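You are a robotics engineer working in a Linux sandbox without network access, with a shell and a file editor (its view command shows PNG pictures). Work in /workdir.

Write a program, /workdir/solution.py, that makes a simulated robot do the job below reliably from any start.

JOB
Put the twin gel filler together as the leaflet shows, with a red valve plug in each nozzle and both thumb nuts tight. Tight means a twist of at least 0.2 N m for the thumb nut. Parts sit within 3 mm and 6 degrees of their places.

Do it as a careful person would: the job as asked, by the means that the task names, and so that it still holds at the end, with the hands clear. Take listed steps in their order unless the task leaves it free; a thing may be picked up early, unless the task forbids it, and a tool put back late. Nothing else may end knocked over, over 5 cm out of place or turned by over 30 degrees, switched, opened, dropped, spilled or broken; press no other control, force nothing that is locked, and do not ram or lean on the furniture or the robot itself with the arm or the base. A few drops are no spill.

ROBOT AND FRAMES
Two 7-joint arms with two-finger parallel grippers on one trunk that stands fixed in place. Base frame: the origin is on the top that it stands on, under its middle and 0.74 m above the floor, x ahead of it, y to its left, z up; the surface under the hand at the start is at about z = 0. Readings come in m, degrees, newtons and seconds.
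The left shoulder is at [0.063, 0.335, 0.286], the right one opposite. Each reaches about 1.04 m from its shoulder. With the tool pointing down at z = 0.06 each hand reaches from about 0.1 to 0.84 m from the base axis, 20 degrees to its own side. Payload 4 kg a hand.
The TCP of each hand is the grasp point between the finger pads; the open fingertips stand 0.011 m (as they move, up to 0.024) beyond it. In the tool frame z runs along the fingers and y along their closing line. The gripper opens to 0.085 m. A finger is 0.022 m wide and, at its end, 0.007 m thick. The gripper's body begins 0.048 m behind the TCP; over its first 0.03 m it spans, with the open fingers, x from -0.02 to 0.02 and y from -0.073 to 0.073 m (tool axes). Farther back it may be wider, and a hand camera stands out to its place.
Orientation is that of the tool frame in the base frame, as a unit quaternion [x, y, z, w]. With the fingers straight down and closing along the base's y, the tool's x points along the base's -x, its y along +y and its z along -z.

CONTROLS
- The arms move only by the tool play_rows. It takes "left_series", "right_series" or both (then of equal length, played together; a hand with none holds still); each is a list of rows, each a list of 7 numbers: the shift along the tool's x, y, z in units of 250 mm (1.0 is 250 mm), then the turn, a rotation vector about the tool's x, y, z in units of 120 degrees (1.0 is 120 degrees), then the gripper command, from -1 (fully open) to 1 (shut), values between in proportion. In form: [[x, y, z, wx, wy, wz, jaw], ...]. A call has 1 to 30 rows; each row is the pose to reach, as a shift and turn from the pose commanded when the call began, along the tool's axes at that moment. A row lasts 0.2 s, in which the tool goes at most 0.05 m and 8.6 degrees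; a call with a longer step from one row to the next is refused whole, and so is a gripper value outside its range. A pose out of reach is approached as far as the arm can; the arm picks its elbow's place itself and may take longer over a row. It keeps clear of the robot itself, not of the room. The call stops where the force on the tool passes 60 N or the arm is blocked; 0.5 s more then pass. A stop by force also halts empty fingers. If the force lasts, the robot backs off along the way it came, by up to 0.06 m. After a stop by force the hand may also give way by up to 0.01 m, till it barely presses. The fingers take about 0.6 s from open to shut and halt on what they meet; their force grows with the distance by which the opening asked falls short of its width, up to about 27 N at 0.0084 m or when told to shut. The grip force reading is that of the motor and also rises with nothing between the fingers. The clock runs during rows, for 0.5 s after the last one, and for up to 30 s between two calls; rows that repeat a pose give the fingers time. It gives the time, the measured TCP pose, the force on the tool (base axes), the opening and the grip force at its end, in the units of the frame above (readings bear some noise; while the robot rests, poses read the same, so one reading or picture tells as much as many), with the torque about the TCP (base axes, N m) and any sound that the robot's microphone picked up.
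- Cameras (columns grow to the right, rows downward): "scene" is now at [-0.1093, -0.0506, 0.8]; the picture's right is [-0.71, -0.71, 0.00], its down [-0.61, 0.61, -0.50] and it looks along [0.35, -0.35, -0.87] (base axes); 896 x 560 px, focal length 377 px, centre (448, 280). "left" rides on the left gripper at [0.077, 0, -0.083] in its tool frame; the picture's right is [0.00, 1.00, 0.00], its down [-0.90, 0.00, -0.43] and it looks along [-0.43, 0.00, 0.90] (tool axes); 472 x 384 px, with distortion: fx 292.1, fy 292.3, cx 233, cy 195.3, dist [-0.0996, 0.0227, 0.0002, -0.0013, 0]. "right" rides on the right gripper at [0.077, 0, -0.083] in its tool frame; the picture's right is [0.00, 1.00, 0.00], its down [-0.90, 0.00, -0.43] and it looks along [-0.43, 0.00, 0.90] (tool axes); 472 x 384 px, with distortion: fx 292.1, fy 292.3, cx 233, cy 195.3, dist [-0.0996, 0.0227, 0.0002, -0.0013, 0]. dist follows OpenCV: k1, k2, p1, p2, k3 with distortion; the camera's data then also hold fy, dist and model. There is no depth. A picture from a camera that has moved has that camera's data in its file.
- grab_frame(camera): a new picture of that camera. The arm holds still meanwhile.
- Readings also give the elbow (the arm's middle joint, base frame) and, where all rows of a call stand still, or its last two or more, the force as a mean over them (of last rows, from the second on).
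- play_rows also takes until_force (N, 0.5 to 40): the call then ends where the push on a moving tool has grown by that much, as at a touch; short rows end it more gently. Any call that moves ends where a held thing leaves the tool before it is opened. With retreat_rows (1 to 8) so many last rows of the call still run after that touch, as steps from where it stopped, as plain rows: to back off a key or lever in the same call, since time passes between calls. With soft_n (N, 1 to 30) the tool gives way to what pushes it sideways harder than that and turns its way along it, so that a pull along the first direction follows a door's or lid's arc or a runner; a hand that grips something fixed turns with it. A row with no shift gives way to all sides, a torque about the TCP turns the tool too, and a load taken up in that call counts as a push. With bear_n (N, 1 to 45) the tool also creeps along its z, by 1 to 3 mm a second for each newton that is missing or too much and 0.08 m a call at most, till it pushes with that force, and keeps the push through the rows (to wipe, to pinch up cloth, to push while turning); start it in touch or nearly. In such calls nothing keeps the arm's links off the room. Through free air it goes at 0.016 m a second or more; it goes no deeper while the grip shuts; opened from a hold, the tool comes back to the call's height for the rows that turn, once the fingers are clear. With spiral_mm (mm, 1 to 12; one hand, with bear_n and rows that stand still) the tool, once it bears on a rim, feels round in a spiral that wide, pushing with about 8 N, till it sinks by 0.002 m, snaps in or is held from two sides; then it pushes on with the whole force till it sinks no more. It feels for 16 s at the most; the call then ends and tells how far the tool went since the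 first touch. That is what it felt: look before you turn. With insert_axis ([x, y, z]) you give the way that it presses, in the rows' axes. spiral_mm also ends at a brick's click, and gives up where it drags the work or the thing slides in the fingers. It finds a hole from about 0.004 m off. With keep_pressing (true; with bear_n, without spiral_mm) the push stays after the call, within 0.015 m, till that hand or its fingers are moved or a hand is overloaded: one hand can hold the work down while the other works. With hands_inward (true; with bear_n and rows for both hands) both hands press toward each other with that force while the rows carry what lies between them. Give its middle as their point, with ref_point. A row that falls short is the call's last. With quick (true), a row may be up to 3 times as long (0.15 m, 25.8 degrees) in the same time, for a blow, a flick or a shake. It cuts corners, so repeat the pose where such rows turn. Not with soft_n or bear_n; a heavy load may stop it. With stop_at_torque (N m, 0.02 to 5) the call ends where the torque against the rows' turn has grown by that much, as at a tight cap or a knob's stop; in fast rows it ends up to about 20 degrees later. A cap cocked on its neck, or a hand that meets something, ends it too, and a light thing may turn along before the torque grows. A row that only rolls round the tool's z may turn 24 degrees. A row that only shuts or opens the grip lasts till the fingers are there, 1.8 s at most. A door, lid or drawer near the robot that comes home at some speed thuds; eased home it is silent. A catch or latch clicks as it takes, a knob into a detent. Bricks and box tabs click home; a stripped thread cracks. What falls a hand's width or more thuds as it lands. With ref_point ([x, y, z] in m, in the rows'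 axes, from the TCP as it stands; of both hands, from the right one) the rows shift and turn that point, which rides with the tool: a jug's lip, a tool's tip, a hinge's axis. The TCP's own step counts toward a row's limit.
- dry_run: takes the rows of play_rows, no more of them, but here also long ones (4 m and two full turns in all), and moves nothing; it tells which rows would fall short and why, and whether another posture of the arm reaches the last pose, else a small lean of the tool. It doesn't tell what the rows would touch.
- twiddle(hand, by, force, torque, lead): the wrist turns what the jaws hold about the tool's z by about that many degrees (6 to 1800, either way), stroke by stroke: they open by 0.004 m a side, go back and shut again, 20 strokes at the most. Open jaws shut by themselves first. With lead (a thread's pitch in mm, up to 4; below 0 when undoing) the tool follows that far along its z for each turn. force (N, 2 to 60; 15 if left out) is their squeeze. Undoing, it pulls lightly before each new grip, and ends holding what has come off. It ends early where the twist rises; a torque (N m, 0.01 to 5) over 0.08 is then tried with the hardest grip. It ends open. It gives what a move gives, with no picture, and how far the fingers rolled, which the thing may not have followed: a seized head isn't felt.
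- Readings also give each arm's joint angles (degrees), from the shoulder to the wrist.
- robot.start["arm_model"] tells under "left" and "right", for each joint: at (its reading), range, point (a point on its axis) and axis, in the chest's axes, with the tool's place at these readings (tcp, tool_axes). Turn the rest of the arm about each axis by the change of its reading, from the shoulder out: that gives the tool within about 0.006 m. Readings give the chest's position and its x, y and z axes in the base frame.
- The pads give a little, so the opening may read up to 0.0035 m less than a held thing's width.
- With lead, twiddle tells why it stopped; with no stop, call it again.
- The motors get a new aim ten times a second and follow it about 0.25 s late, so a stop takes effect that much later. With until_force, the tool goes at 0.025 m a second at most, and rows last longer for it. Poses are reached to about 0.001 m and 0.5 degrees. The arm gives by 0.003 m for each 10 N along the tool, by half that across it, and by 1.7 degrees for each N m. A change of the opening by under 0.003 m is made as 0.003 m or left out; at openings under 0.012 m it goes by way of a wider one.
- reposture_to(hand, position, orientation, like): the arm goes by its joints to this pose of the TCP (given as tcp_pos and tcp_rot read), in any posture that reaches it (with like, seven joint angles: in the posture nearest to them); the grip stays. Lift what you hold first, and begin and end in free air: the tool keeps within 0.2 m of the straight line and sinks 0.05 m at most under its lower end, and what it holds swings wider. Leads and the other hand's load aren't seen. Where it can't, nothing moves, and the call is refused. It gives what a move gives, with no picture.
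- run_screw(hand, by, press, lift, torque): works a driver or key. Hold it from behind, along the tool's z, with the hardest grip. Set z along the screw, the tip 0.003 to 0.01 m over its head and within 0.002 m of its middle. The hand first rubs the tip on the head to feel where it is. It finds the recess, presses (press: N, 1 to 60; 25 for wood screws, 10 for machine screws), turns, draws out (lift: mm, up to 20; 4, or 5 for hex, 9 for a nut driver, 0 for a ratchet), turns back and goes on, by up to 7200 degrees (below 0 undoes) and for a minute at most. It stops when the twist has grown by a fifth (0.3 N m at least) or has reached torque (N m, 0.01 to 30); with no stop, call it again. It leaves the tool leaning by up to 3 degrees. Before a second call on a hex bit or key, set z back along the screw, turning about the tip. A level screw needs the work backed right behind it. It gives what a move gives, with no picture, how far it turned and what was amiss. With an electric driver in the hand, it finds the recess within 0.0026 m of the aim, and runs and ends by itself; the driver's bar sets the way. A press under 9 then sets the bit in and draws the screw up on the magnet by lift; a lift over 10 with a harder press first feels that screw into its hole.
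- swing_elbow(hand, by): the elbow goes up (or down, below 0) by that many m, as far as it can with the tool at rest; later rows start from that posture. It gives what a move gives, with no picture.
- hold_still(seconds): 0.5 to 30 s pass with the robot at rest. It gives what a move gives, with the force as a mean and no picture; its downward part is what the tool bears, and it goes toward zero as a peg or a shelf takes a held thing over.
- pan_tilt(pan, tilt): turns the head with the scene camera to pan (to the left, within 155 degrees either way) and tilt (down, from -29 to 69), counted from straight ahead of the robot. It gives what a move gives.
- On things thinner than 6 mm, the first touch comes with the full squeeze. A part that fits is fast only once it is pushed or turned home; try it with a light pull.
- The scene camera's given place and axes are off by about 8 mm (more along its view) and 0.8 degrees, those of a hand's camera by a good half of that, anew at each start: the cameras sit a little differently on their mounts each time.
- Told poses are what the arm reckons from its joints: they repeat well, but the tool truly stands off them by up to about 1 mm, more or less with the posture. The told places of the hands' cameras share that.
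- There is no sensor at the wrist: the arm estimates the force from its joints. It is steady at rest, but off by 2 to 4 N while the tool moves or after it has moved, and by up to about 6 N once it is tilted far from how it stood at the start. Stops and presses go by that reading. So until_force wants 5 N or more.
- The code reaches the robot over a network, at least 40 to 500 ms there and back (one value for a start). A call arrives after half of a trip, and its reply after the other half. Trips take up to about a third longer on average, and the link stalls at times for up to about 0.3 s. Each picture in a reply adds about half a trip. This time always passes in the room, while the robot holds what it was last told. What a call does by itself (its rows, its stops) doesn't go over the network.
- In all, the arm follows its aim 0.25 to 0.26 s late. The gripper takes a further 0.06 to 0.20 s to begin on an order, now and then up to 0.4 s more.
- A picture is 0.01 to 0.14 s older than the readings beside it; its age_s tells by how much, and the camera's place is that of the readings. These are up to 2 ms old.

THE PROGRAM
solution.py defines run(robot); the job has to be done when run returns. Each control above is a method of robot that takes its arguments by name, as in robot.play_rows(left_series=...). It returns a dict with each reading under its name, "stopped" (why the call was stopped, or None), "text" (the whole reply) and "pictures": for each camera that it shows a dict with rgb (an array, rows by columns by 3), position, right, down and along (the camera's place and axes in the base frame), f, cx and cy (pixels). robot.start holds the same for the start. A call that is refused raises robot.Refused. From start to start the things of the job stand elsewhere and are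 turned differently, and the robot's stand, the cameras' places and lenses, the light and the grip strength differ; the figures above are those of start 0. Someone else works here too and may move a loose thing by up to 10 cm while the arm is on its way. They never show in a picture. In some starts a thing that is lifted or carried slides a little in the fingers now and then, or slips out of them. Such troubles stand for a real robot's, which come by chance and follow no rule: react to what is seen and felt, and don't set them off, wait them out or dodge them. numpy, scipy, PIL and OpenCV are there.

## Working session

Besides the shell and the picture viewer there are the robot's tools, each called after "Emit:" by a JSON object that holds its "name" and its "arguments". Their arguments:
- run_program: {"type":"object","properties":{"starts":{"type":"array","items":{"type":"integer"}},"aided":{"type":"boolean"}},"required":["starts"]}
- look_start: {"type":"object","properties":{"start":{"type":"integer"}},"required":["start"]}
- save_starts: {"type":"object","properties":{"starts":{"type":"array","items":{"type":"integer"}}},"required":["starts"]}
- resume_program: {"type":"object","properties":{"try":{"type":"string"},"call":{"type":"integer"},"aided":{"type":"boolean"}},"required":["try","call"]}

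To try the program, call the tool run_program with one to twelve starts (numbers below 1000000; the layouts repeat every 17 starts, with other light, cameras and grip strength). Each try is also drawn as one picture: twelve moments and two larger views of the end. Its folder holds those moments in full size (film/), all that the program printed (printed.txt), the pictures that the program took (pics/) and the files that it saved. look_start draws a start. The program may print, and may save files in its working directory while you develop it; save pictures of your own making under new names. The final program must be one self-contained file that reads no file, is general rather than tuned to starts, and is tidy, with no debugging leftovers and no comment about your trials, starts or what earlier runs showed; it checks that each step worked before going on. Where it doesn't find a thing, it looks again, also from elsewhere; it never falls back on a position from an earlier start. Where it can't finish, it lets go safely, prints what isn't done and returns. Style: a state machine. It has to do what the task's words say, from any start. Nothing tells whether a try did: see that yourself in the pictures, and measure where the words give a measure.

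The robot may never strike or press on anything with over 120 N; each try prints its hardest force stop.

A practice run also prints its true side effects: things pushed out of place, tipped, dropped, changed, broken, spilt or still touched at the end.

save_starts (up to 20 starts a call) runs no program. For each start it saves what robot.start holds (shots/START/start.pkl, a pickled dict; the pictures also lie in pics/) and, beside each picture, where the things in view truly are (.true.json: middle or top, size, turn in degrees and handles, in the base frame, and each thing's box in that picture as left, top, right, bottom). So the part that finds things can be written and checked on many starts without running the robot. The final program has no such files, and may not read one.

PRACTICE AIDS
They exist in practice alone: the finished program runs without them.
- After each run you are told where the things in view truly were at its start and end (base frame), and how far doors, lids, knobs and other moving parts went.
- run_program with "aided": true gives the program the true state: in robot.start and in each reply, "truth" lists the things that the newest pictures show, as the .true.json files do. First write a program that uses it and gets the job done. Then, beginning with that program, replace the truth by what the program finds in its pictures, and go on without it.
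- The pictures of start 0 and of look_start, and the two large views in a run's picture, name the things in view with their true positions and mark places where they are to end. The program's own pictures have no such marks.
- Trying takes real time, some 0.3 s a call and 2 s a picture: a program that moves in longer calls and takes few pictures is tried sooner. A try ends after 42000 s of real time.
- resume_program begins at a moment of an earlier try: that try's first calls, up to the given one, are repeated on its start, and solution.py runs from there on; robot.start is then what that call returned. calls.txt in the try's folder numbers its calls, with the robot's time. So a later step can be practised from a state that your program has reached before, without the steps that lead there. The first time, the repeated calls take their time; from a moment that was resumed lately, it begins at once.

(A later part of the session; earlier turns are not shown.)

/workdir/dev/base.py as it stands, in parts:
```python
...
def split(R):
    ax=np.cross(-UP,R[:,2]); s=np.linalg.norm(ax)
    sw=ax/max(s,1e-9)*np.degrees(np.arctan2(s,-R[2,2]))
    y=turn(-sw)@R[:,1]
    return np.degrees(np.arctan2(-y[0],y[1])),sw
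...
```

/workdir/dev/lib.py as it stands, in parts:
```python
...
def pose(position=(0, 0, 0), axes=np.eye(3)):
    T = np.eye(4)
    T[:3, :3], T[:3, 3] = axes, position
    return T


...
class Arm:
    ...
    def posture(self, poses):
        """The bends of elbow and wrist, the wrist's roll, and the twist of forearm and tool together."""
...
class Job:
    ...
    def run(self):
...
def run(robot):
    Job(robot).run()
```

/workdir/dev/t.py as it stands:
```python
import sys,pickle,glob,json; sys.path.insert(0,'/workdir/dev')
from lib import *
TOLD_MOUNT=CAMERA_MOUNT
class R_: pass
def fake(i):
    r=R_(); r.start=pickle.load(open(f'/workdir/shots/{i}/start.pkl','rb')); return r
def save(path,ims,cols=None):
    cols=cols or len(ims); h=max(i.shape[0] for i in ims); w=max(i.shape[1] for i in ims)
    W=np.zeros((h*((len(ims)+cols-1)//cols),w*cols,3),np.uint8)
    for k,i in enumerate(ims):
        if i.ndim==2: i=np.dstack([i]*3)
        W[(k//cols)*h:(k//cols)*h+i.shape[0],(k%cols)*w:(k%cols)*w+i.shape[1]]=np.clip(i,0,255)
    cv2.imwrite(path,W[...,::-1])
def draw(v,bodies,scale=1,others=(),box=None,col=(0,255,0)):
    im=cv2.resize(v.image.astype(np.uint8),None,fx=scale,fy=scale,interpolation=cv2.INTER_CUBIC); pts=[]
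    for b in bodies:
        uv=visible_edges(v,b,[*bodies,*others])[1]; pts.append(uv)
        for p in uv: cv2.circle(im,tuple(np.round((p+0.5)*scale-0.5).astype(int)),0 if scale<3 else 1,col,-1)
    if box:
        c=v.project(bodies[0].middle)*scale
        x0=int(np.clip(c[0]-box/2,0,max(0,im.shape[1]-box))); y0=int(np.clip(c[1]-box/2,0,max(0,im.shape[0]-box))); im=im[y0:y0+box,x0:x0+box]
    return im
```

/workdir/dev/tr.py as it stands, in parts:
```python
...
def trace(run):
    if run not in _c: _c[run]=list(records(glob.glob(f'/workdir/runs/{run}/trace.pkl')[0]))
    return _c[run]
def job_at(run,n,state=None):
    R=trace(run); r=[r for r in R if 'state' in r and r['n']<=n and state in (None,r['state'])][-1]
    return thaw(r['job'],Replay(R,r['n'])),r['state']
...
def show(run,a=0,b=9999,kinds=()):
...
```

Emit:
{"name": "run_program", "arguments": {"starts": [51,52,54,55,56,57,58,59,60,61], "aided": true}}

```text
start 51: the program ran to its end; ended at 982 s after 520 calls; force stops 0; side effects: none; picture: runs/032_start51/film.png
truly, at the start (base frame, m): drip pan middle [0.528, -0.55, 0.015], turned -45.0 degrees; nozzle plate middle [0.679, -0.516, 0.022], turned 135.0 degrees; nozzle middle [0.272, 0.008, 0.021], turned -81.0 degrees; valve plug middle [0.521, -0.181, 0.018], turned -66.0 degrees; barrel middle [0.43, -0.477, 0.028], turned -175.0 degrees; piston middle [0.347, -0.341, 0.055], turned -149.0 degrees; nozzle middle [0.32, -0.15, 0.029], turned 130.0 degrees; valve plug middle [0.233, -0.146, 0.018], turned -56.0 degrees; barrel middle [0.448, -0.119, 0.036], turned -4.0 degrees; piston middle [0.21, -0.217, 0.055], turned 29.0 degrees; clamp plate middle [0.738, -0.457, 0.022], turned 135.0 degrees; push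 bar middle [0.436, -0.029, 0.015], turned -45.0 degrees; thumb nut middle [0.4, -0.064, 0.014], turned -48.0 degrees; thumb nut middle [0.163, -0.101, 0.006], turned -61.0 degrees; leaflet middle [0.252, -0.57, 0.133], turned 146.0 degrees; filler base middle [0.499, -0.35, 0.092], turned 135.0 degrees
truly, at the end (base frame, m): drip pan middle [0.499, -0.35, 0.028], turned -45.0 degrees; nozzle plate middle [0.498, -0.349, 0.084], turned 135.0 degrees; valve plug middle [0.521, -0.372, 0.101], turned -75.0 degrees; piston middle [0.52, -0.372, 0.15], turned -149.0 degrees; nozzle middle [0.52, -0.372, 0.082], turned 117.0 degrees; barrel middle [0.52, -0.372, 0.124], turned 37.0 degrees; clamp plate middle [0.498, -0.35, 0.156], turned 135.0 degrees; push bar middle [0.498, -0.35, 0.193], turned -46.0 degrees; thumb nut middle [0.555, -0.406, 0.166], turned -22.0 degrees; thumb nut middle [0.442, -0.293, 0.166], turned -150.0 degrees; filler base middle [0.499, -0.349, 0.092], turned 135.0 degrees; filler board middle [0.53, -0.318, 0.018], turned 135.0 degrees; leaflet middle [0.252, -0.57, 0.133], turned 146.0 degrees
floor 1.6605001794740133
floor 1.7763706819213283
pan: in place
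nozzle plate: in place
nozzle: in place
nozzle: in place
plug: in place
plug: in place
barrel: in place
barrel: in place
piston: in place
piston: in place
clamp plate: in place
nut: in place
nut: in place
bar: in place
The filler is put together.

start 52: the program ran to its end; ended at 1141 s after 601 calls; force stops 0; side effects: none; picture: runs/032_start52/film.png
truly, at the start (base frame, m): drip pan middle [0.595, -0.613, 0.016], turned 120.0 degrees; nozzle plate middle [0.679, -0.516, 0.022], turned 135.0 degrees; nozzle middle [0.284, -0.307, 0.021], turned 137.0 degrees; valve plug middle [0.467, -0.041, 0.018], turned 3.0 degrees; barrel middle [0.359, -0.419, 0.028], turned 1.0 degrees; piston middle [0.344, -0.339, 0.055], turned 47.0 degrees; nozzle middle [0.235, -0.146, 0.029], turned -114.0 degrees; valve plug middle [0.363, -0.006, 0.018], turned -7.0 degrees; barrel middle [0.313, -0.155, 0.036], turned -44.0 degrees; piston middle [0.205, -0.062, 0.047], turned 165.0 degrees; clamp plate middle [0.738, -0.457, 0.022], turned 135.0 degrees; push bar middle [0.53, -0.239, 0.015], turned 145.0 degrees; thumb nut middle [0.39, -0.22, 0.014], turned -53.0 degrees; thumb nut middle [0.301, 0.034, 0.006], turned -84.0 degrees; leaflet middle [0.29, -0.59, 0.133], turned 128.0 degrees; filler board middle [0.53, -0.318, 0.018], turned 135.0 degrees
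truly, at the end (base frame, m): drip pan middle [0.499, -0.348, 0.028], turned 135.0 degrees; nozzle plate middle [0.499, -0.35, 0.084], turned 135.0 degrees; nozzle middle [0.477, -0.327, 0.082], turned 141.0 degrees; valve plug middle [0.477, -0.328, 0.101], turned 0.0 degrees; piston middle [0.476, -0.328, 0.15], turned 42.0 degrees; valve plug middle [0.523, -0.372, 0.101], turned -5.0 degrees; barrel middle [0.476, -0.327, 0.124], turned -52.0 degrees; piston middle [0.522, -0.372, 0.15], turned 165.0 degrees; clamp plate middle [0.498, -0.35, 0.156], turned 135.0 degrees; push bar middle [0.499, -0.35, 0.193], turned 135.0 degrees; thumb nut middle [0.442, -0.293, 0.166], turned -121.0 degrees; thumb nut middle [0.555, -0.406, 0.166], turned -82.0 degrees; filler base middle [0.499, -0.35, 0.092], turned 135.0 degrees; filler board middle [0.531, -0.318, 0.018], turned 135.0 degrees; leaflet middle [0.29, -0.59, 0.133], turned 128.0 degrees
floor 1.821488523038468
pan: it lies on a rail
floor 1.877382861472988
pan: it lies on a rail
pan: it stopped 4 mm short
floor 1.6018913061732292
floor 1.7837957119797423
pan: in place
nozzle plate: in place
nozzle: in place
nozzle: in place
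plug: in place
plug: in place
barrel: in place
barrel: in place
piston: in place
piston: in place
clamp plate: in place
nut: in place
nut: in place
bar: it stopped 11 mm short
bar: in place
The filler is put together.

start 54: the program ran to its end; ended at 972 s after 566 calls; force stops 0; side effects: none; picture: runs/032_start54/film.png
truly, at the start (base frame, m): drip pan middle [0.591, -0.611, 0.016], turned 177.0 degrees; nozzle plate middle [0.644, -0.481, 0.022], turned 135.0 degrees; nozzle middle [0.162, -0.061, 0.021], turned -137.0 degrees; valve plug middle [0.559, -0.188, 0.018], turned -161.0 degrees; barrel middle [0.354, -0.198, 0.036], turned 135.0 degrees; piston middle [0.403, -0.382, 0.055], turned -70.0 degrees; nozzle middle [0.22, -0.267, 0.021], turned 135.0 degrees; valve plug middle [0.145, -0.117, 0.01], turned 169.0 degrees; barrel middle [0.272, -0.207, 0.036], turned 104.0 degrees; piston middle [0.199, 0.008, 0.047], turned -33.0 degrees; clamp plate middle [0.702, -0.422, 0.022], turned 135.0 degrees; push bar middle [0.477, -0.112, 0.015], turned 154.0 degrees; thumb nut middle [0.207, -0.099, 0.014], turned -22.0 degrees; thumb nut middle [0.32, 0.069, 0.01], turned 93.0 degrees; leaflet middle [0.257, -0.597, 0.133], turned 132.0 degrees; pot of basil middle [0.428, -0.916, 0.125], turned 115.0 degrees
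truly, at the end (base frame, m): drip pan middle [0.464, -0.314, 0.028], turned 135.0 degrees; nozzle plate middle [0.463, -0.314, 0.084], turned 135.0 degrees; valve plug middle [0.486, -0.337, 0.101], turned -151.0 degrees; piston middle [0.44, -0.292, 0.15], turned -64.0 degrees; nozzle middle [0.44, -0.291, 0.082], turned 146.0 degrees; piston middle [0.486, -0.336, 0.15], turned -55.0 degrees; clamp plate middle [0.463, -0.314, 0.156], turned 135.0 degrees; push bar middle [0.463, -0.314, 0.193], turned 136.0 degrees; thumb nut middle [0.52, -0.37, 0.166], turned -10.0 degrees; thumb nut middle [0.407, -0.258, 0.166], turned 29.0 degrees; filler base middle [0.464, -0.314, 0.092], turned 135.0 degrees; filler board middle [0.495, -0.282, 0.018], turned 135.0 degrees; leaflet middle [0.257, -0.597, 0.133], turned 132.0 degrees
floor 1.6067398305241412
floor 1.7701460651550605
pan: in place
nozzle plate: it caught on a post
nozzle plate: in place
nozzle: in place
nozzle: in place
plug: in place
plug: in place
barrel: in place
barrel: in place
piston: in place
piston: in place
clamp plate: in place
nut: in place
nut: in place
bar: in place
The filler is put together.

start 55: the program ran to its end; ended at 907 s after 753 calls; force stops 0; side effects: none; picture: runs/032_start55/film.png
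truly, at the start (base frame, m): drip pan middle [0.668, -0.662, 0.016], turned -151.0 degrees; nozzle plate middle [0.679, -0.516, 0.022], turned 135.0 degrees; nozzle middle [0.144, -0.194, 0.021], turned -52.0 degrees; valve plug middle [0.733, -0.31, 0.018], turned -176.0 degrees; barrel middle [0.304, -0.354, 0.028], turned -127.0 degrees; piston middle [0.157, -0.101, 0.047], turned -158.0 degrees; nozzle middle [0.249, -0.245, 0.029], turned -73.0 degrees; valve plug middle [0.311, -0.291, 0.018], turned -177.0 degrees; barrel middle [0.296, 0.005, 0.028], turned -84.0 degrees; piston middle [0.335, -0.147, 0.055], turned 172.0 degrees; clamp plate middle [0.738, -0.457, 0.022], turned 135.0 degrees; push bar middle [0.501, -0.08, 0.015], turned -8.0 degrees; thumb nut middle [0.4, -0.21, 0.014], turned 71.0 degrees; thumb nut middle [0.364, -0.066, 0.014], turned -46.0 degrees; leaflet middle [0.259, -0.595, 0.133], turned 151.0 degrees; filler base middle [0.499, -0.35, 0.092], turned 135.0 degrees
truly, at the end (base frame, m): drip pan middle [0.5, -0.349, 0.028], turned -45.0 degrees; nozzle plate middle [0.679, -0.516, 0.022], turned 135.0 degrees; nozzle middle [0.144, -0.194, 0.021], turned -52.0 degrees; barrel middle [0.304, -0.354, 0.028], turned -127.0 degrees; piston middle [0.157, -0.101, 0.047], turned -158.0 degrees; nozzle middle [0.249, -0.245, 0.029], turned -73.0 degrees; valve plug middle [0.311, -0.291, 0.018], turned -177.0 degrees; barrel middle [0.296, 0.005, 0.028], turned -84.0 degrees; piston middle [0.335, -0.147, 0.055], turned 172.0 degrees; clamp plate middle [0.738, -0.457, 0.022], turned 135.0 degrees; push bar middle [0.501, -0.08, 0.015], turned -8.0 degrees; thumb nut middle [0.4, -0.21, 0.014], turned 71.0 degrees; thumb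 nut middle [0.364, -0.066, 0.014], turned -46.0 degrees; filler base middle [0.499, -0.35, 0.092], turned 135.0 degrees; filler board middle [0.531, -0.318, 0.018], turned 135.0 degrees; leaflet middle [0.259, -0.595, 0.133], turned 151.0 degrees
pan: it slipped out of the fingers
pan: it slipped out of the fingers
floor 2.3218542500018984
pan: it lies on a rail
floor 2.2447881482091177
pan: it lies on a rail
floor 2.132512534517552
pan: it lies on a rail
floor 2.1664631931339997
pan: it lies on a rail
floor 2.099333617381596
pan: it lies on a rail
floor 2.3039338705397228
pan: it lies on a rail
pan: it stopped 4 mm short
floor 2.4372304506312332
pan: it lies on a rail
pan: it stopped 5 mm short
floor 2.0784830047102574
pan: it lies on a rail
floor 2.2199827467567133
pan: it lies on a rail
floor 2.232546744385978
pan: it lies on a rail
floor 2.2604644095613224
pan: it lies on a rail
floor 2.15799381542832
pan: it lies on a rail
floor 2.1858856560564135
pan: it lies on a rail
floor 1.9647014960577351
pan: it lies on a rail
floor 2.000378664386666
pan: it lies on a rail
pan: it stopped 5 mm short
floor 2.058329096655335
pan: it lies on a rail
floor 2.0235323133289214
pan: it lies on a rail
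floor 2.2933615048162324
pan: it lies on a rail
pan: it stopped 2 mm short
floor 2.1134105836408352
pan: it lies on a rail
floor 2.092167760447559
pan: it lies on a rail
floor 1.9216843443632499
pan: it lies on a rail
pan: it stopped 7 mm short
floor 2.0103962678370166
pan: it lies on a rail
floor 2.0977032615973172
pan: it lies on a rail
floor 2.1862978385754843
pan: it lies on a rail
floor 2.0045070914643617
pan: it lies on a rail
Not done: pan, nozzle plate, nozzle, nozzle, plug, plug, barrel, barrel, piston, piston, clamp plate, nut, nut, bar

start 56: the program ran to its end; ended at 1328 s after 812 calls; force stops 0; side effects: none; picture: runs/032_start56/film.png
truly, at the start (base frame, m): drip pan middle [0.511, -0.537, 0.015], turned 129.0 degrees; nozzle plate middle [0.679, -0.516, 0.022], turned 135.0 degrees; nozzle middle [0.4, -0.012, 0.029], turned -149.0 degrees; valve plug middle [0.649, -0.244, 0.018], turned 28.0 degrees; barrel middle [0.407, -0.452, 0.032], turned -36.0 degrees; piston middle [0.318, -0.414, 0.03], turned -68.0 degrees; nozzle middle [0.268, -0.173, 0.029], turned 116.0 degrees; valve plug middle [0.335, -0.245, 0.018], turned 104.0 degrees; barrel middle [0.254, -0.318, 0.028], turned 43.0 degrees; piston middle [0.321, -0.134, 0.055], turned -35.0 degrees; clamp plate middle [0.738, -0.457, 0.022], turned 135.0 degrees; push bar middle [0.551, -0.16, 0.015], turned 51.0 degrees; thumb nut middle [0.195, -0.228, 0.01], turned -1.0 degrees; thumb nut middle [0.252, -0.075, 0.011], turned 44.0 degrees; leaflet middle [0.266, -0.53, 0.133], turned 137.0 degrees; filler base middle [0.499, -0.35, 0.092], turned 135.0 degrees
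truly, at the end (base frame, m): drip pan middle [0.499, -0.35, 0.028], turned 134.0 degrees; nozzle plate middle [0.5, -0.349, 0.084], turned 135.0 degrees; nozzle middle [0.523, -0.372, 0.082], turned -151.0 degrees; valve plug middle [0.523, -0.372, 0.101], turned 21.0 degrees; piston middle [0.477, -0.327, 0.15], turned -147.0 degrees; nozzle middle [0.477, -0.327, 0.082], turned 78.0 degrees; valve plug middle [0.477, -0.327, 0.101], turned -13.0 degrees; piston middle [0.522, -0.372, 0.15], turned -32.0 degrees; clamp plate middle [0.499, -0.35, 0.156], turned 135.0 degrees; push bar middle [0.5, -0.35, 0.193], turned -46.0 degrees; thumb nut middle [0.442, -0.293, 0.166], turned -94.0 degrees; thumb nut middle [0.556, -0.406, 0.166], turned -25.0 degrees; filler base middle [0.499, -0.349, 0.092], turned 135.0 degrees; filler board middle [0.531, -0.318, 0.018], turned 135.0 degrees; leaflet middle [0.266, -0.53, 0.133], turned 137.0 degrees
floor 1.7802796961295755
floor 1.8512191613572213
pan: it lies on a rail
floor 1.9481223468494022
pan: it lies on a rail
pan: it stopped 4 mm short
floor 1.670951058381263
floor 1.9960179775419533
pan: it lies on a rail
pan: it stopped 4 mm short
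floor 1.7397387462542468
floor 1.7319914154512688
pan: in place
nozzle plate: in place
nozzle: in place
nozzle: in place
plug: in place
plug: the grasp missed
plug: laid on its side for a better grasp
plug: set down for a better grasp
plug: in place
barrel: it stopped 7 mm short
barrel: it has swung in the fingers
barrel: it has swung in the fingers
barrel: the way down is blocked
barrel: put down to be taken anew
barrel: in place
barrel: in place
piston: in place
piston: set down for a better grasp
piston: in place
clamp plate: in place
nut: it slipped out of the fingers
nut: in place
nut: set down for a better grasp
nut: in place
bar: in place
The filler is put together.

start 57: the program ran to its end; ended at 789 s after 616 calls; force stops 0; side effects: none; picture: runs/032_start57/film.png
truly, at the start (base frame, m): drip pan middle [0.574, -0.568, 0.016], turned 171.0 degrees; nozzle plate middle [0.679, -0.516, 0.022], turned 135.0 degrees; nozzle middle [0.33, -0.085, 0.029], turned 170.0 degrees; valve plug middle [0.482, -0.162, 0.018], turned 53.0 degrees; barrel middle [0.315, -0.305, 0.036], turned -171.0 degrees; piston middle [0.464, -0.457, 0.055], turned -125.0 degrees; nozzle middle [0.474, -0.08, 0.029], turned -86.0 degrees; valve plug middle [0.368, -0.179, 0.018], turned -42.0 degrees; barrel middle [0.166, -0.103, 0.028], turned -10.0 degrees; piston middle [0.155, -0.215, 0.047], turned 4.0 degrees; clamp plate middle [0.738, -0.457, 0.022], turned 135.0 degrees; push bar middle [0.792, -0.367, 0.015], turned -165.0 degrees; thumb nut middle [0.306, -0.176, 0.014], turned -11.0 degrees; thumb nut middle [0.43, -0.146, 0.014], turned -72.0 degrees; leaflet middle [0.269, -0.599, 0.133], turned 124.0 degrees; filler base middle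 [0.499, -0.35, 0.092], turned 135.0 degrees
truly, at the end (base frame, m): drip pan middle [0.5, -0.349, 0.028], turned 135.0 degrees; nozzle plate middle [0.499, -0.35, 0.084], turned 135.0 degrees; nozzle middle [0.522, -0.373, 0.082], turned -127.0 degrees; valve plug middle [0.477, -0.327, 0.101], turned 41.0 degrees; barrel middle [0.522, -0.372, 0.124], turned -172.0 degrees; piston middle [0.522, -0.372, 0.15], turned -127.0 degrees; nozzle middle [0.476, -0.327, 0.082], turned -35.0 degrees; valve plug middle [0.523, -0.372, 0.101], turned -45.0 degrees; barrel middle [0.476, -0.327, 0.124], turned 6.0 degrees; piston middle [0.476, -0.327, 0.15], turned -8.0 degrees; clamp plate middle [0.499, -0.35, 0.156], turned 135.0 degrees; push bar middle [0.792, -0.367, 0.015], turned -165.0 degrees; thumb nut middle [0.306, -0.176, 0.014], turned -11.0 degrees; thumb nut middle [0.555, -0.406, 0.173], turned -70.0 degrees; filler base middle [0.499, -0.35, 0.092], turned 135.0 degrees; filler board middle [0.531, -0.318, 0.018], turned 135.0 degrees
floor 1.6476572828697869
floor 1.6947414858758734
pan: in place
nozzle plate: in place
nozzle: in place
nozzle: in place
plug: in place
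plug: in place
barrel: the grasp missed
barrel: in place
barrel: in place
piston: in place
piston: it slipped out of the fingers
piston: laid on its side for a better grasp
piston: set down for a better grasp
piston: in place
clamp plate: in place
nut: it doesn't screw down
Not done: nut, nut, bar

start 58: the program ran to its end; ended at 831 s after 590 calls; force stops 0; side effects: none; picture: runs/032_start58/film.png
truly, at the start (base frame, m): drip pan middle [0.618, -0.653, 0.015], turned -100.0 degrees; nozzle plate middle [0.679, -0.516, 0.022], turned 135.0 degrees; nozzle middle [0.197, -0.128, 0.021], turned -50.0 degrees; valve plug middle [0.677, -0.293, 0.018], turned -118.0 degrees; barrel middle [0.39, -0.399, 0.036], turned 101.0 degrees; piston middle [0.281, -0.411, 0.011], turned 153.0 degrees; nozzle middle [0.144, -0.197, 0.021], turned -29.0 degrees; valve plug middle [0.257, -0.226, 0.018], turned 168.0 degrees; barrel middle [0.363, 0.002, 0.036], turned 90.0 degrees; piston middle [0.443, -0.116, 0.055], turned 167.0 degrees; clamp plate middle [0.738, -0.457, 0.022], turned 135.0 degrees; push bar middle [0.501, -0.535, 0.013], turned 41.0 degrees; thumb nut middle [0.302, -0.165, 0.014], turned -167.0 degrees; thumb nut middle [0.24, -0.031, 0.006], turned -61.0 degrees; leaflet middle [0.244, -0.586, 0.133], turned 132.0 degrees; filler base middle [0.499, -0.35, 0.092], turned 135.0 degrees
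truly, at the end (base frame, m): drip pan middle [0.5, -0.349, 0.028], turned -45.0 degrees; nozzle plate middle [0.5, -0.349, 0.084], turned 135.0 degrees; nozzle middle [0.523, -0.372, 0.082], turned -8.0 degrees; barrel middle [0.477, -0.327, 0.124], turned 102.0 degrees; piston middle [0.477, -0.327, 0.15], turned -139.0 degrees; nozzle middle [0.477, -0.327, 0.082], turned 28.0 degrees; barrel middle [0.522, -0.372, 0.124], turned 134.0 degrees; piston middle [0.523, -0.372, 0.15], turned 134.0 degrees; clamp plate middle [0.499, -0.35, 0.156], turned 135.0 degrees; push bar middle [0.501, -0.536, 0.013], turned 41.0 degrees; thumb nut middle [0.302, -0.165, 0.014], turned -167.0 degrees; thumb nut middle [0.556, -0.406, 0.173], turned -53.0 degrees; filler base middle [0.499, -0.35, 0.092], turned 135.0 degrees; filler board middle [0.531, -0.318, 0.018], turned 135.0 degrees; leaflet middle [0.244, -0.586, 0.133], turned 132.0 degrees
floor 1.6234765146537598
floor 1.4636429213551878
pan: in place
nozzle plate: in place
nozzle: in place
nozzle: in place
plug: in place
plug: in place
barrel: in place
barrel: in place
piston: in place
piston: laid on its side for a better grasp
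piston: set down for a better grasp
piston: in place
clamp plate: in place
nut: it doesn't screw down
Not done: nut, nut, bar

start 59: the program ran to its end; ended at 939 s after 601 calls; force stops 0; side effects: none; picture: runs/032_start59/film.png
truly, at the start (base frame, m): drip pan middle [0.562, -0.59, 0.014], turned -34.0 degrees; nozzle plate middle [0.679, -0.516, 0.022], turned 135.0 degrees; nozzle middle [0.219, -0.068, 0.021], turned -62.0 degrees; valve plug middle [0.599, -0.237, 0.018], turned -17.0 degrees; barrel middle [0.389, -0.233, 0.036], turned 135.0 degrees; piston middle [0.357, -0.417, 0.047], turned 44.0 degrees; nozzle middle [0.326, 0.018, 0.021], turned 85.0 degrees; valve plug middle [0.233, -0.29, 0.01], turned 171.0 degrees; barrel middle [0.166, -0.139, 0.028], turned 169.0 degrees; piston middle [0.231, 0.011, 0.011], turned -133.0 degrees; clamp plate middle [0.738, -0.457, 0.022], turned 135.0 degrees; push bar middle [0.52, -0.099, 0.015], turned 108.0 degrees; thumb nut middle [0.444, -0.046, 0.014], turned 9.0 degrees; thumb nut middle [0.354, -0.157, 0.014], turned 125.0 degrees; leaflet middle [0.307, -0.586, 0.133], turned 131.0 degrees; filler base middle [0.499, -0.35, 0.092], turned 135.0 degrees
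truly, at the end (base frame, m): drip pan middle [0.499, -0.349, 0.028], turned -45.0 degrees; nozzle plate middle [0.499, -0.35, 0.084], turned 135.0 degrees; nozzle middle [0.477, -0.328, 0.082], turned -33.0 degrees; valve plug middle [0.523, -0.373, 0.101], turned -12.0 degrees; barrel middle [0.522, -0.373, 0.124], turned 138.0 degrees; piston middle [0.523, -0.373, 0.15], turned 52.0 degrees; nozzle middle [0.522, -0.373, 0.082], turned 116.0 degrees; piston middle [0.477, -0.328, 0.15], turned 67.0 degrees; clamp plate middle [0.499, -0.35, 0.156], turned 135.0 degrees; push bar middle [0.5, -0.351, 0.193], turned -44.0 degrees; thumb nut middle [0.442, -0.293, 0.166], turned -103.0 degrees; thumb nut middle [0.556, -0.406, 0.166], turned 142.0 degrees; filler base middle [0.499, -0.349, 0.092], turned 135.0 degrees; filler board middle [0.531, -0.318, 0.018], turned 135.0 degrees; leaflet middle [0.307, -0.586, 0.133], turned 131.0 degrees
floor 1.742405632494787
floor 1.6856568674069479
pan: in place
nozzle plate: in place
nozzle: in place
nozzle: in place
plug: in place
plug: laid on its side for a better grasp
plug: set down for a better grasp
plug: in place
barrel: in place
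barrel: in place
piston: in place
piston: set down for a better grasp
piston: in place
clamp plate: in place
nut: in place
nut: in place
bar: in place
The filler is put together.

start 60: the program ran to its end; ended at 1171 s after 799 calls; force stops 0; side effects: none; picture: runs/032_start60/film.png
truly, at the start (base frame, m): drip pan middle [0.649, -0.643, 0.016], turned -32.0 degrees; nozzle plate middle [0.679, -0.516, 0.022], turned 135.0 degrees; nozzle middle [0.156, -0.158, 0.021], turned -107.0 degrees; valve plug middle [0.554, -0.221, 0.018], turned 163.0 degrees; barrel middle [0.408, -0.397, 0.036], turned 168.0 degrees; piston middle [0.427, -0.516, 0.034], turned -71.0 degrees; nozzle middle [0.272, -0.236, 0.029], turned -9.0 degrees; valve plug middle [0.34, -0.271, 0.018], turned 56.0 degrees; barrel middle [0.464, -0.117, 0.036], turned 20.0 degrees; piston middle [0.425, -0.059, 0.055], turned 18.0 degrees; clamp plate middle [0.738, -0.457, 0.022], turned 135.0 degrees; push bar middle [0.624, -0.285, 0.015], turned 179.0 degrees; thumb nut middle [0.355, -0.133, 0.014], turned -97.0 degrees; thumb nut middle [0.203, -0.063, 0.006], turned 29.0 degrees; leaflet middle [0.328, -0.581, 0.133], turned 140.0 degrees; filler base middle [0.499, -0.35, 0.092], turned 135.0 degrees
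truly, at the end (base frame, m): drip pan middle [0.5, -0.35, 0.028], turned -45.0 degrees; nozzle plate middle [0.5, -0.35, 0.084], turned 135.0 degrees; nozzle middle [0.478, -0.327, 0.082], turned -45.0 degrees; valve plug middle [0.523, -0.373, 0.101], turned 172.0 degrees; piston middle [0.477, -0.327, 0.15], turned -31.0 degrees; barrel middle [0.523, -0.372, 0.124], turned -19.0 degrees; piston middle [0.523, -0.372, 0.15], turned 22.0 degrees; clamp plate middle [0.499, -0.35, 0.156], turned 135.0 degrees; push bar middle [0.5, -0.35, 0.193], turned 135.0 degrees; thumb nut middle [0.556, -0.406, 0.166], turned -90.0 degrees; thumb nut middle [0.443, -0.293, 0.166], turned -27.0 degrees; filler base middle [0.5, -0.35, 0.092], turned 135.0 degrees; filler board middle [0.531, -0.318, 0.018], turned 135.0 degrees; leaflet middle [0.328, -0.581, 0.133], turned 140.0 degrees
floor 1.8650985468725452
pan: it lies on a rail
floor 1.86591830700754
pan: it lies on a rail
floor 1.9312928735990837
pan: it lies on a rail
pan: it stopped 4 mm short
floor 1.819603428605582
pan: it lies on a rail
floor 1.6939018979183587
floor 1.9761293669623896
pan: it lies on a rail
floor 1.8657343071545043
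pan: it lies on a rail
floor 1.7449879683946676
floor 2.0061460195842997
pan: it lies on a rail
floor 1.5978790986838902
floor 1.8094364684113486
pan: it lies on a rail
floor 1.8362827498719767
pan: it lies on a rail
floor 1.7221740143579538
floor 1.7530135942073741
pan: in place
nozzle plate: in place
nozzle: in place
nozzle: in place
plug: in place
plug: in place
barrel: in place
barrel: in place
piston: in place
piston: set down for a better grasp
piston: in place
clamp plate: in place
nut: in place
nut: in place
bar: in place
The filler is put together.

start 61: the program ran to its end; ended at 390 s after 190 calls; force stops 0; side effects: none; picture: runs/032_start61/film.png
truly, at the start (base frame, m): drip pan middle [0.692, 0.525, 0.015], turned -49.0 degrees; nozzle plate middle [0.658, 0.679, 0.022], turned -135.0 degrees; nozzle middle [0.242, 0.361, 0.029], turned 122.0 degrees; valve plug middle [0.468, 0.709, 0.018], turned 142.0 degrees; barrel middle [0.375, 0.389, 0.036], turned -135.0 degrees; piston middle [0.549, 0.344, 0.047], turned -164.0 degrees; nozzle middle [0.342, 0.192, 0.029], turned 133.0 degrees; valve plug middle [0.224, 0.469, 0.018], turned 110.0 degrees; barrel middle [0.195, 0.228, 0.028], turned 80.0 degrees; clamp plate middle [0.599, 0.737, 0.022], turned -135.0 degrees; push bar middle [0.365, 0.546, 0.015], turned -152.0 degrees; thumb nut middle [0.163, 0.301, 0.01], turned 61.0 degrees; thumb nut middle [0.261, 0.448, 0.014], turned 161.0 degrees; filler base middle [0.492, 0.498, 0.092], turned -135.0 degrees; filler board middle [0.46, 0.53, 0.018], turned -135.0 degrees; leaflet middle [0.699, 0.22, 0.133], turned -122.0 degrees
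truly, at the end (base frame, m): drip pan middle [0.834, 0.705, 0.014], turned 8.0 degrees; nozzle plate middle [0.658, 0.679, 0.022], turned -135.0 degrees; nozzle middle [0.242, 0.361, 0.029], turned 122.0 degrees; valve plug middle [0.468, 0.709, 0.018], turned 142.0 degrees; barrel middle [0.375, 0.389, 0.036], turned -135.0 degrees; piston middle [0.549, 0.344, 0.047], turned -164.0 degrees; nozzle middle [0.342, 0.192, 0.029], turned 133.0 degrees; barrel middle [0.195, 0.228, 0.028], turned 80.0 degrees; clamp plate middle [0.599, 0.737, 0.022], turned -135.0 degrees; push bar middle [0.365, 0.546, 0.015], turned -152.0 degrees; thumb nut middle [0.163, 0.301, 0.01], turned 61.0 degrees; thumb nut middle [0.261, 0.448, 0.014], turned 161.0 degrees; filler base middle [0.492, 0.498, 0.092], turned -135.0 degrees; filler board middle [0.46, 0.53, 0.018], turned -135.0 degrees
pan: the grasp missed
pan: no grasp reaches it
pan: pushed aside
pan: no grasp reaches it
pan: pushed aside
pan: no grasp reaches it
pan: pushed aside
pan: no grasp reaches it
pan: pushed aside
pan: no grasp reaches it
pan: pushed aside
pan: no grasp reaches it
pan: pushed aside
pan: no grasp reaches it
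pan: pushed aside
pan: no grasp reaches it
pan: pushed aside
pan: no grasp reaches it
pan: pushed aside
pan: no grasp reaches it
Not done: pan, nozzle plate, nozzle, nozzle, plug, plug, barrel, barrel, piston, piston, clamp plate, nut, nut, bar
```

```bash
cd /workdir
cd dev; python3 tr.py 032_start57 | tail -2 | cut -c1-400; python3 tr.py 032_start58 | tail -2| cut -c1-400;  python3 - <<'E'
from tr import *
for run in('032_start57','032_start58'):
    R=trace(run); a=[r['n'] for r in R if r.get('state')=='run_down']
    show(run,a[0],a[2]) if run[-1]=='7' else show(run,a[1],a[2])
    print([r['reply']['stopped'] for r in R if a[0]<r.get('n',0)<a[2] and r.get('reply',{}).get('stopped')])
E
```

```text
 clamp plate: 361 choose, 361 pick, 369 carry, 371 line_up, 374 insert, 378 release, 381 gauge, 388 advance, 
 nut: 389 choose, 389 pick, 397 carry, 399 line_up, 402 insert, 404 release, 407 run_down, 420 run_down, 433 run_down, 446 run_down, 459 run_down, 472 run_down, 485 run_down, 498 run_down, 511 run_down, 524 run_down, 537 run_down, 550 run_down, 563 run_down, 576 run_down, 589 run_down, 602 run_down, 615 give_up, 616 end, 
 clamp plate: 335 choose, 335 pick, 343 carry, 345 line_up, 348 insert, 352 release, 355 gauge, 362 advance, 
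 nut: 363 choose, 363 pick, 371 carry, 373 line_up, 376 insert, 378 release, 381 run_down, 394 run_down, 407 run_down, 420 run_down, 433 run_down, 446 run_down, 459 run_down, 472 run_down, 485 run_down, 498 run_down, 511 run_down, 524 run_down, 537 run_down, 550 run_down, 563 run_down, 576 run_down, 589 give_up, 590 end, 
  407 look [-79.9   1.  231. ] mb nut[260.2  12.9   6. ]t0 mb nut[-79.2  -0.1 165. ]t0
== 407 run_down nut 
  408 592.8 play  [-78.6   0.4 230.7] w14.3 F[ 0.1  0.  -0. ]  
  409 593.6 play  [-79.   -0.7 213.3] w14.3 F[-0.4 -0.1  0.9]  
  410 594.4 play  [-78.8  -0.5 203.2] w14.3 F[0.1 0.4 1. ]  
  411 595.8 play {'until_force': 7} [-79.2  -0.9 195.5] w14.3 F[-0.4 -0.1  1.9] stopped in row 1 (right hand): the force on t 
  412 596.6 play  [-79.2  -0.9 195.5] w14.3 F[0.2 0.5 4.8]  
  413 look [-80.4  -0.1 195.6] mb nut[260.2  12.9   6. ]t0 mb nut[-79.2  -0.1 165. ]t0
  414 597.5 play  [-78.9  -0.6 218.4] w14.3 F[-0.2 -0.2 -0.9]  
  415 598.5 play  [-78.8  -0.7 218.3] w33.6 F[ 0.  -0.3 -0.8]  
  416 600.9 play  [-78.3  -0.1 247.8] w33.6 F[0.1 0.6 0.9]  
  417 601.7 play  [-77.1  -0.6 247.3] w33.6 F[ 0.4 -0.1  1. ]  
  418 602.5 play  [-77.2  -1.  247.1] w33.6 F[ 0.  -0.1  1.2]  
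  419 603.8 play  [-76.6  -0.8 247. ] w36.4 F[ 0.3 -0.3  1.3]  
  420 604.6 play  [-74.7  -1.2 257.3] w36.4 F[ 0.1 -0.2 -0.3]  
== 420 run_down nut 
  421 605.8 play  [-74.8  -0.8 257.2] w14.3 F[ 0.1 -0.3  0.2]  
  422 606.8 play  [-79.2   0.1 213.9] w14.3 F[-0.6  0.4  1.8]  
  423 607.6 play  [-78.8  -1.3 203.3] w14.3 F[-0.2  0.4  1.6]  
  424 609.0 play {'until_force': 7} [-79.   -1.1 195.6] w14.3 F[-0.4  0.8  2.1] stopped in row 1 (right hand): the force on t 
  425 609.8 play  [-78.9  -1.2 195.6] w14.3 F[-0.3  0.8  5.6]  
  426 look [-80.   -0.1 195.7] mb nut[260.2  12.9   6. ]t0 mb nut[-79.2  -0.1 165. ]t0
  427 610.8 play  [-79.6  -1.3 218.5] w14.3 F[ 0.5 -0.5 -1.1]  
  428 611.8 play  [-79.5  -1.5 218.4] w33.6 F[ 0.1 -0.4 -1.3]  
  429 613.0 play  [-77.   -1.1 219. ] w33.6 F[ 0.4 -0.3  0.7]  
  430 613.9 play  [-76.7  -1.3 218.9] w33.6 F[ 0.2 -0.5  0.9]  
  431 614.7 play  [-75.9  -0.8 218.8] w33.6 F[ 0.2 -0.6  1. ]  
  432 616.0 play  [-75.9  -0.8 218.7] w36.4 F[ 0.5 -0.5  1. ]  
  433 616.8 play  [-73.8  -0.5 230. ] w36.4 F[ 0.8 -0.7  0.2]  
== 433 run_down nut 
["stopped in row 1 (right hand): the force on the tool changed by as much as was asked; the commanded pose now lies on the row's line, as far along as the tool got", "stopped in row 1 (right hand): the force on the tool changed by as much as was asked; the commanded pose now lies on the row's line, as far along as the tool got"]
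  394 622.6 play  [-73.9   1.2 230.2] w36.4 F[0.6 1.8 0.3]  
== 394 run_down nut 
  395 623.9 play  [-74.    1.3 230.1] w13.6 F[0.6 1.6 0.4]  
  396 625.2 play  [-79.    1.1 213.1] w13.6 F[ 1.3  0.1 -0. ]  
  397 626.1 play  [-79.5   0.2 203.7] w13.6 F[ 0.8 -0.1 -0.3]  
  398 627.6 play {'until_force': 7} [-79.5   0.4 195.6] w13.6 F[ 1.1 -0.1  1.8] stopped in row 1 (right hand): the force on t 
  399 628.5 play  [-79.4   0.2 195.6] w13.6 F[1.3 0.5 5.4]  
  400 look [-80.4  -0.7 195.5] mb nut[270.8  10.3   6. ]t0 mb nut[-79.2   0.9 165. ]t0
  401 629.7 play  [-79.5   0.4 217.8] w13.6 F[1.3 0.4 0.3]  
  402 630.9 play  [-79.6   0.5 218. ] w33.7 F[1.1 0.4 0.4]  
  403 632.3 play  [-77.7   0.6 219. ] w33.7 F[-0.4  0.8  0.9]  
  404 633.2 play  [-77.    0.7 219.1] w33.7 F[-1.6  0.4  1. ]  
  405 634.1 play  [-75.9   1.  219.1] w33.7 F[-1.7  0.1  1.1]  
  406 635.6 play  [-75.8   0.9 219.1] w36.4 F[-1.8  0.2  1. ]  
  407 636.5 play  [-74.5   0.3 230.4] w36.4 F[-0.3 -0.  -0.1]  
== 407 run_down nut 
["stopped in row 1 (right hand): the force on the tool changed by as much as was asked; the commanded pose now lies on the row's line, as far along as the tool got", "stopped in row 1 (right hand): the force on the tool changed by as much as was asked; the commanded pose now lies on the row's line, as far along as the tool got"]
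```

```bash
cd /workdir/dev; python3 - <<'E'
from tr import *
for run,a,b in(('032_start57',405,420),('032_start58',400,407)):
    R=trace(run); j=job_at(run,a)[0]
    for r in R:
        if a<=r.get('n',0)<=b and r.get('call')=='play_rows':
            o=r['reply']; T=pose(1000*np.array(o['right_tcp_pos']),Rotation.from_quat(o['right_tcp_rot']).as_matrix())
            print(r['n'],len(r['args']['right_series']),'rot',round(r['args']['right_series'][-1][5]*120),o['right_joint angles'],'model',np.ravel(j.arm.posture(T)),o['right_elbow'],[l[:150] for l in o['text'].split('\n') if 'short' in l or 'reach' in l or 'limit' in l])
print(R[0]['start']['arm_model']['right']['range'])
E
```

```text
405 1 rot 0 [-42.1, 46.7, -63.6, 83.8, -137.8, -75.6, 155.4] model [84.7 63.7  8.5  8.3] [0.2781, -0.5389, 0.5792] []
406 2 rot 0 [-42.3, 44.2, -65.6, 79.2, -140.1, -81.3, 157.5] model [80.3 70.4  8.5  8.4] [0.268, -0.5311, 0.591] []
408 1 rot 0 [-42.2, 44.3, -65.6, 79.2, -140.1, -81.3, 157.5] model [80.2 70.5  8.5  8.4] [0.268, -0.5311, 0.591] []
409 1 rot 0 [-42.1, 45.4, -65.0, 81.0, -139.1, -79.1, 156.6] model [81.9 67.8  8.4  8.3] [0.273, -0.5349, 0.5851] []
410 1 rot 0 [-42.1, 46.0, -64.5, 82.0, -138.6, -77.9, 155.6] model [82.9 66.4  8.   7.8] [0.276, -0.5371, 0.5821] []
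411 1 rot 0 [-42.0, 46.5, -64.2, 82.6, -138.0, -77.0, 155.1] model [83.7 65.1  7.9  7.7] [0.2781, -0.538, 0.579] []
412 1 rot 0 [-42.0, 46.5, -64.2, 82.7, -137.9, -76.9, 155.1] model [83.7 65.1  7.9  7.7] [0.2781, -0.5378, 0.5799] []
414 1 rot 0 [-42.2, 45.1, -65.4, 80.5, -139.2, -79.8, 156.1] model [81.5 68.5  7.9  7.7] [0.272, -0.5339, 0.5869] []
415 1 rot 0 [-42.2, 45.2, -65.3, 80.5, -139.2, -79.8, 156.2] model [81.4 68.6  7.8  7.7] [0.272, -0.5339, 0.5869] []
416 13 rot -65 [-39.9, 72.9, -115.1, 77.2, -102.7, -117.6, 175.2] model [78.2 73.3 47.4 47.6] [0.3579, -0.5981, 0.4147] ['right hand out of reach, approached as far as the arm can: row 8 (row 8: joint 6, 7 at its end (1 is at the shoulder); short by 0.001 m and 4.0 degree']
417 4 rot -26 [-40.0, 72.9, -115.1, 77.5, -102.8, -117.5, 175.5] model [78.3 73.2 47.8 48. ] [0.3568, -0.599, 0.415] ['right hand out of reach, approached as far as the arm can: row 1 (row 1: joint 6, 7 at its end (1 is at the shoulder); short by 0.006 m and 6.0 degree']
418 4 rot -25 [-40.0, 72.9, -115.1, 77.4, -102.8, -117.4, 175.5] model [78.3 73.2 47.8 47.9] [0.358, -0.5979, 0.4151] ['right hand out of reach, approached as far as the arm can: row 1 (row 1: joint 6, 7 at its end (1 is at the shoulder); short by 0.006 m and 6.0 degree']
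419 1 rot 0 [-40.0, 72.9, -115.1, 77.6, -102.9, -117.4, 175.4] model [78.4 73.2 47.8 47.9] [0.357, -0.5989, 0.4151] []
420 1 rot 0 [-39.9, 71.8, -115.3, 77.2, -103.4, -117.7, 175.3] model [78.  74.  47.5 47.8] [0.3559, -0.5959, 0.423] ['right hand out of reach, approached as far as the arm can: row 1 (row 1: joint 6, 7 at its end (1 is at the shoulder); short by 0.024 m and 0.0 degree']
401 1 rot 0 [-43.7, 68.6, -103.0, 80.2, -109.8, -105.4, 168.4] model [81.6 68.5 38.4 38.2] [0.332, -0.6092, 0.4449] []
402 1 rot 0 [-43.7, 68.6, -103.1, 80.2, -109.8, -105.4, 168.4] model [81.6 68.5 38.5 38.2] [0.332, -0.6092, 0.4449] []
403 5 rot -35 [-40.1, 77.1, -116.4, 81.1, -99.5, -117.4, 175.2] model [82.4 67.8 49.3 49.3] [0.363, -0.604, 0.385] ['right hand out of reach, approached as far as the arm can: row 3 (row 3: joint 6, 7 at its end (1 is at the shoulder); short by 0.002 m and 9.0 degree']
404 4 rot -24 [-40.1, 77.1, -116.4, 81.2, -99.6, -117.4, 175.4] model [82.6 67.7 49.8 49.7] [0.363, -0.6048, 0.3861] ['right hand out of reach, approached as far as the arm can: row 1 (row 1: joint 6, 7 at its end (1 is at the shoulder); short by 0.001 m and 6.0 degree']
405 3 rot -23 [-40.2, 77.1, -116.5, 81.5, -99.7, -117.3, 175.2] model [82.8 67.6 49.7 49.7] [0.363, -0.6048, 0.3861] ['right hand out of reach, approached as far as the arm can: row 1 (row 1: joint 6, 7 at its end (1 is at the shoulder); short by 0.002 m and 7.0 degree']
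406 1 rot 0 [-40.2, 77.1, -116.5, 81.4, -99.7, -117.3, 175.2] model [82.8 67.7 49.5 49.7] [0.363, -0.6048, 0.3861] []
407 1 rot 0 [-39.8, 75.8, -116.7, 80.3, -100.5, -117.8, 175.5] model [81.7 69.4 49.5 49.5] [0.3629, -0.602, 0.3949] ['right hand out of reach, approached as far as the arm can: row 1 (row 1: joint 6, 7 at its end (1 is at the shoulder); short by 0.024 m and 0.0 degree']
[[-175.0, 175.0], [-126.0, 126.0], [-175.0, 175.0], [2.0, 145.0], [-175.0, 175.0], [-117.0, 117.0], [-175.0, 175.0]]
```

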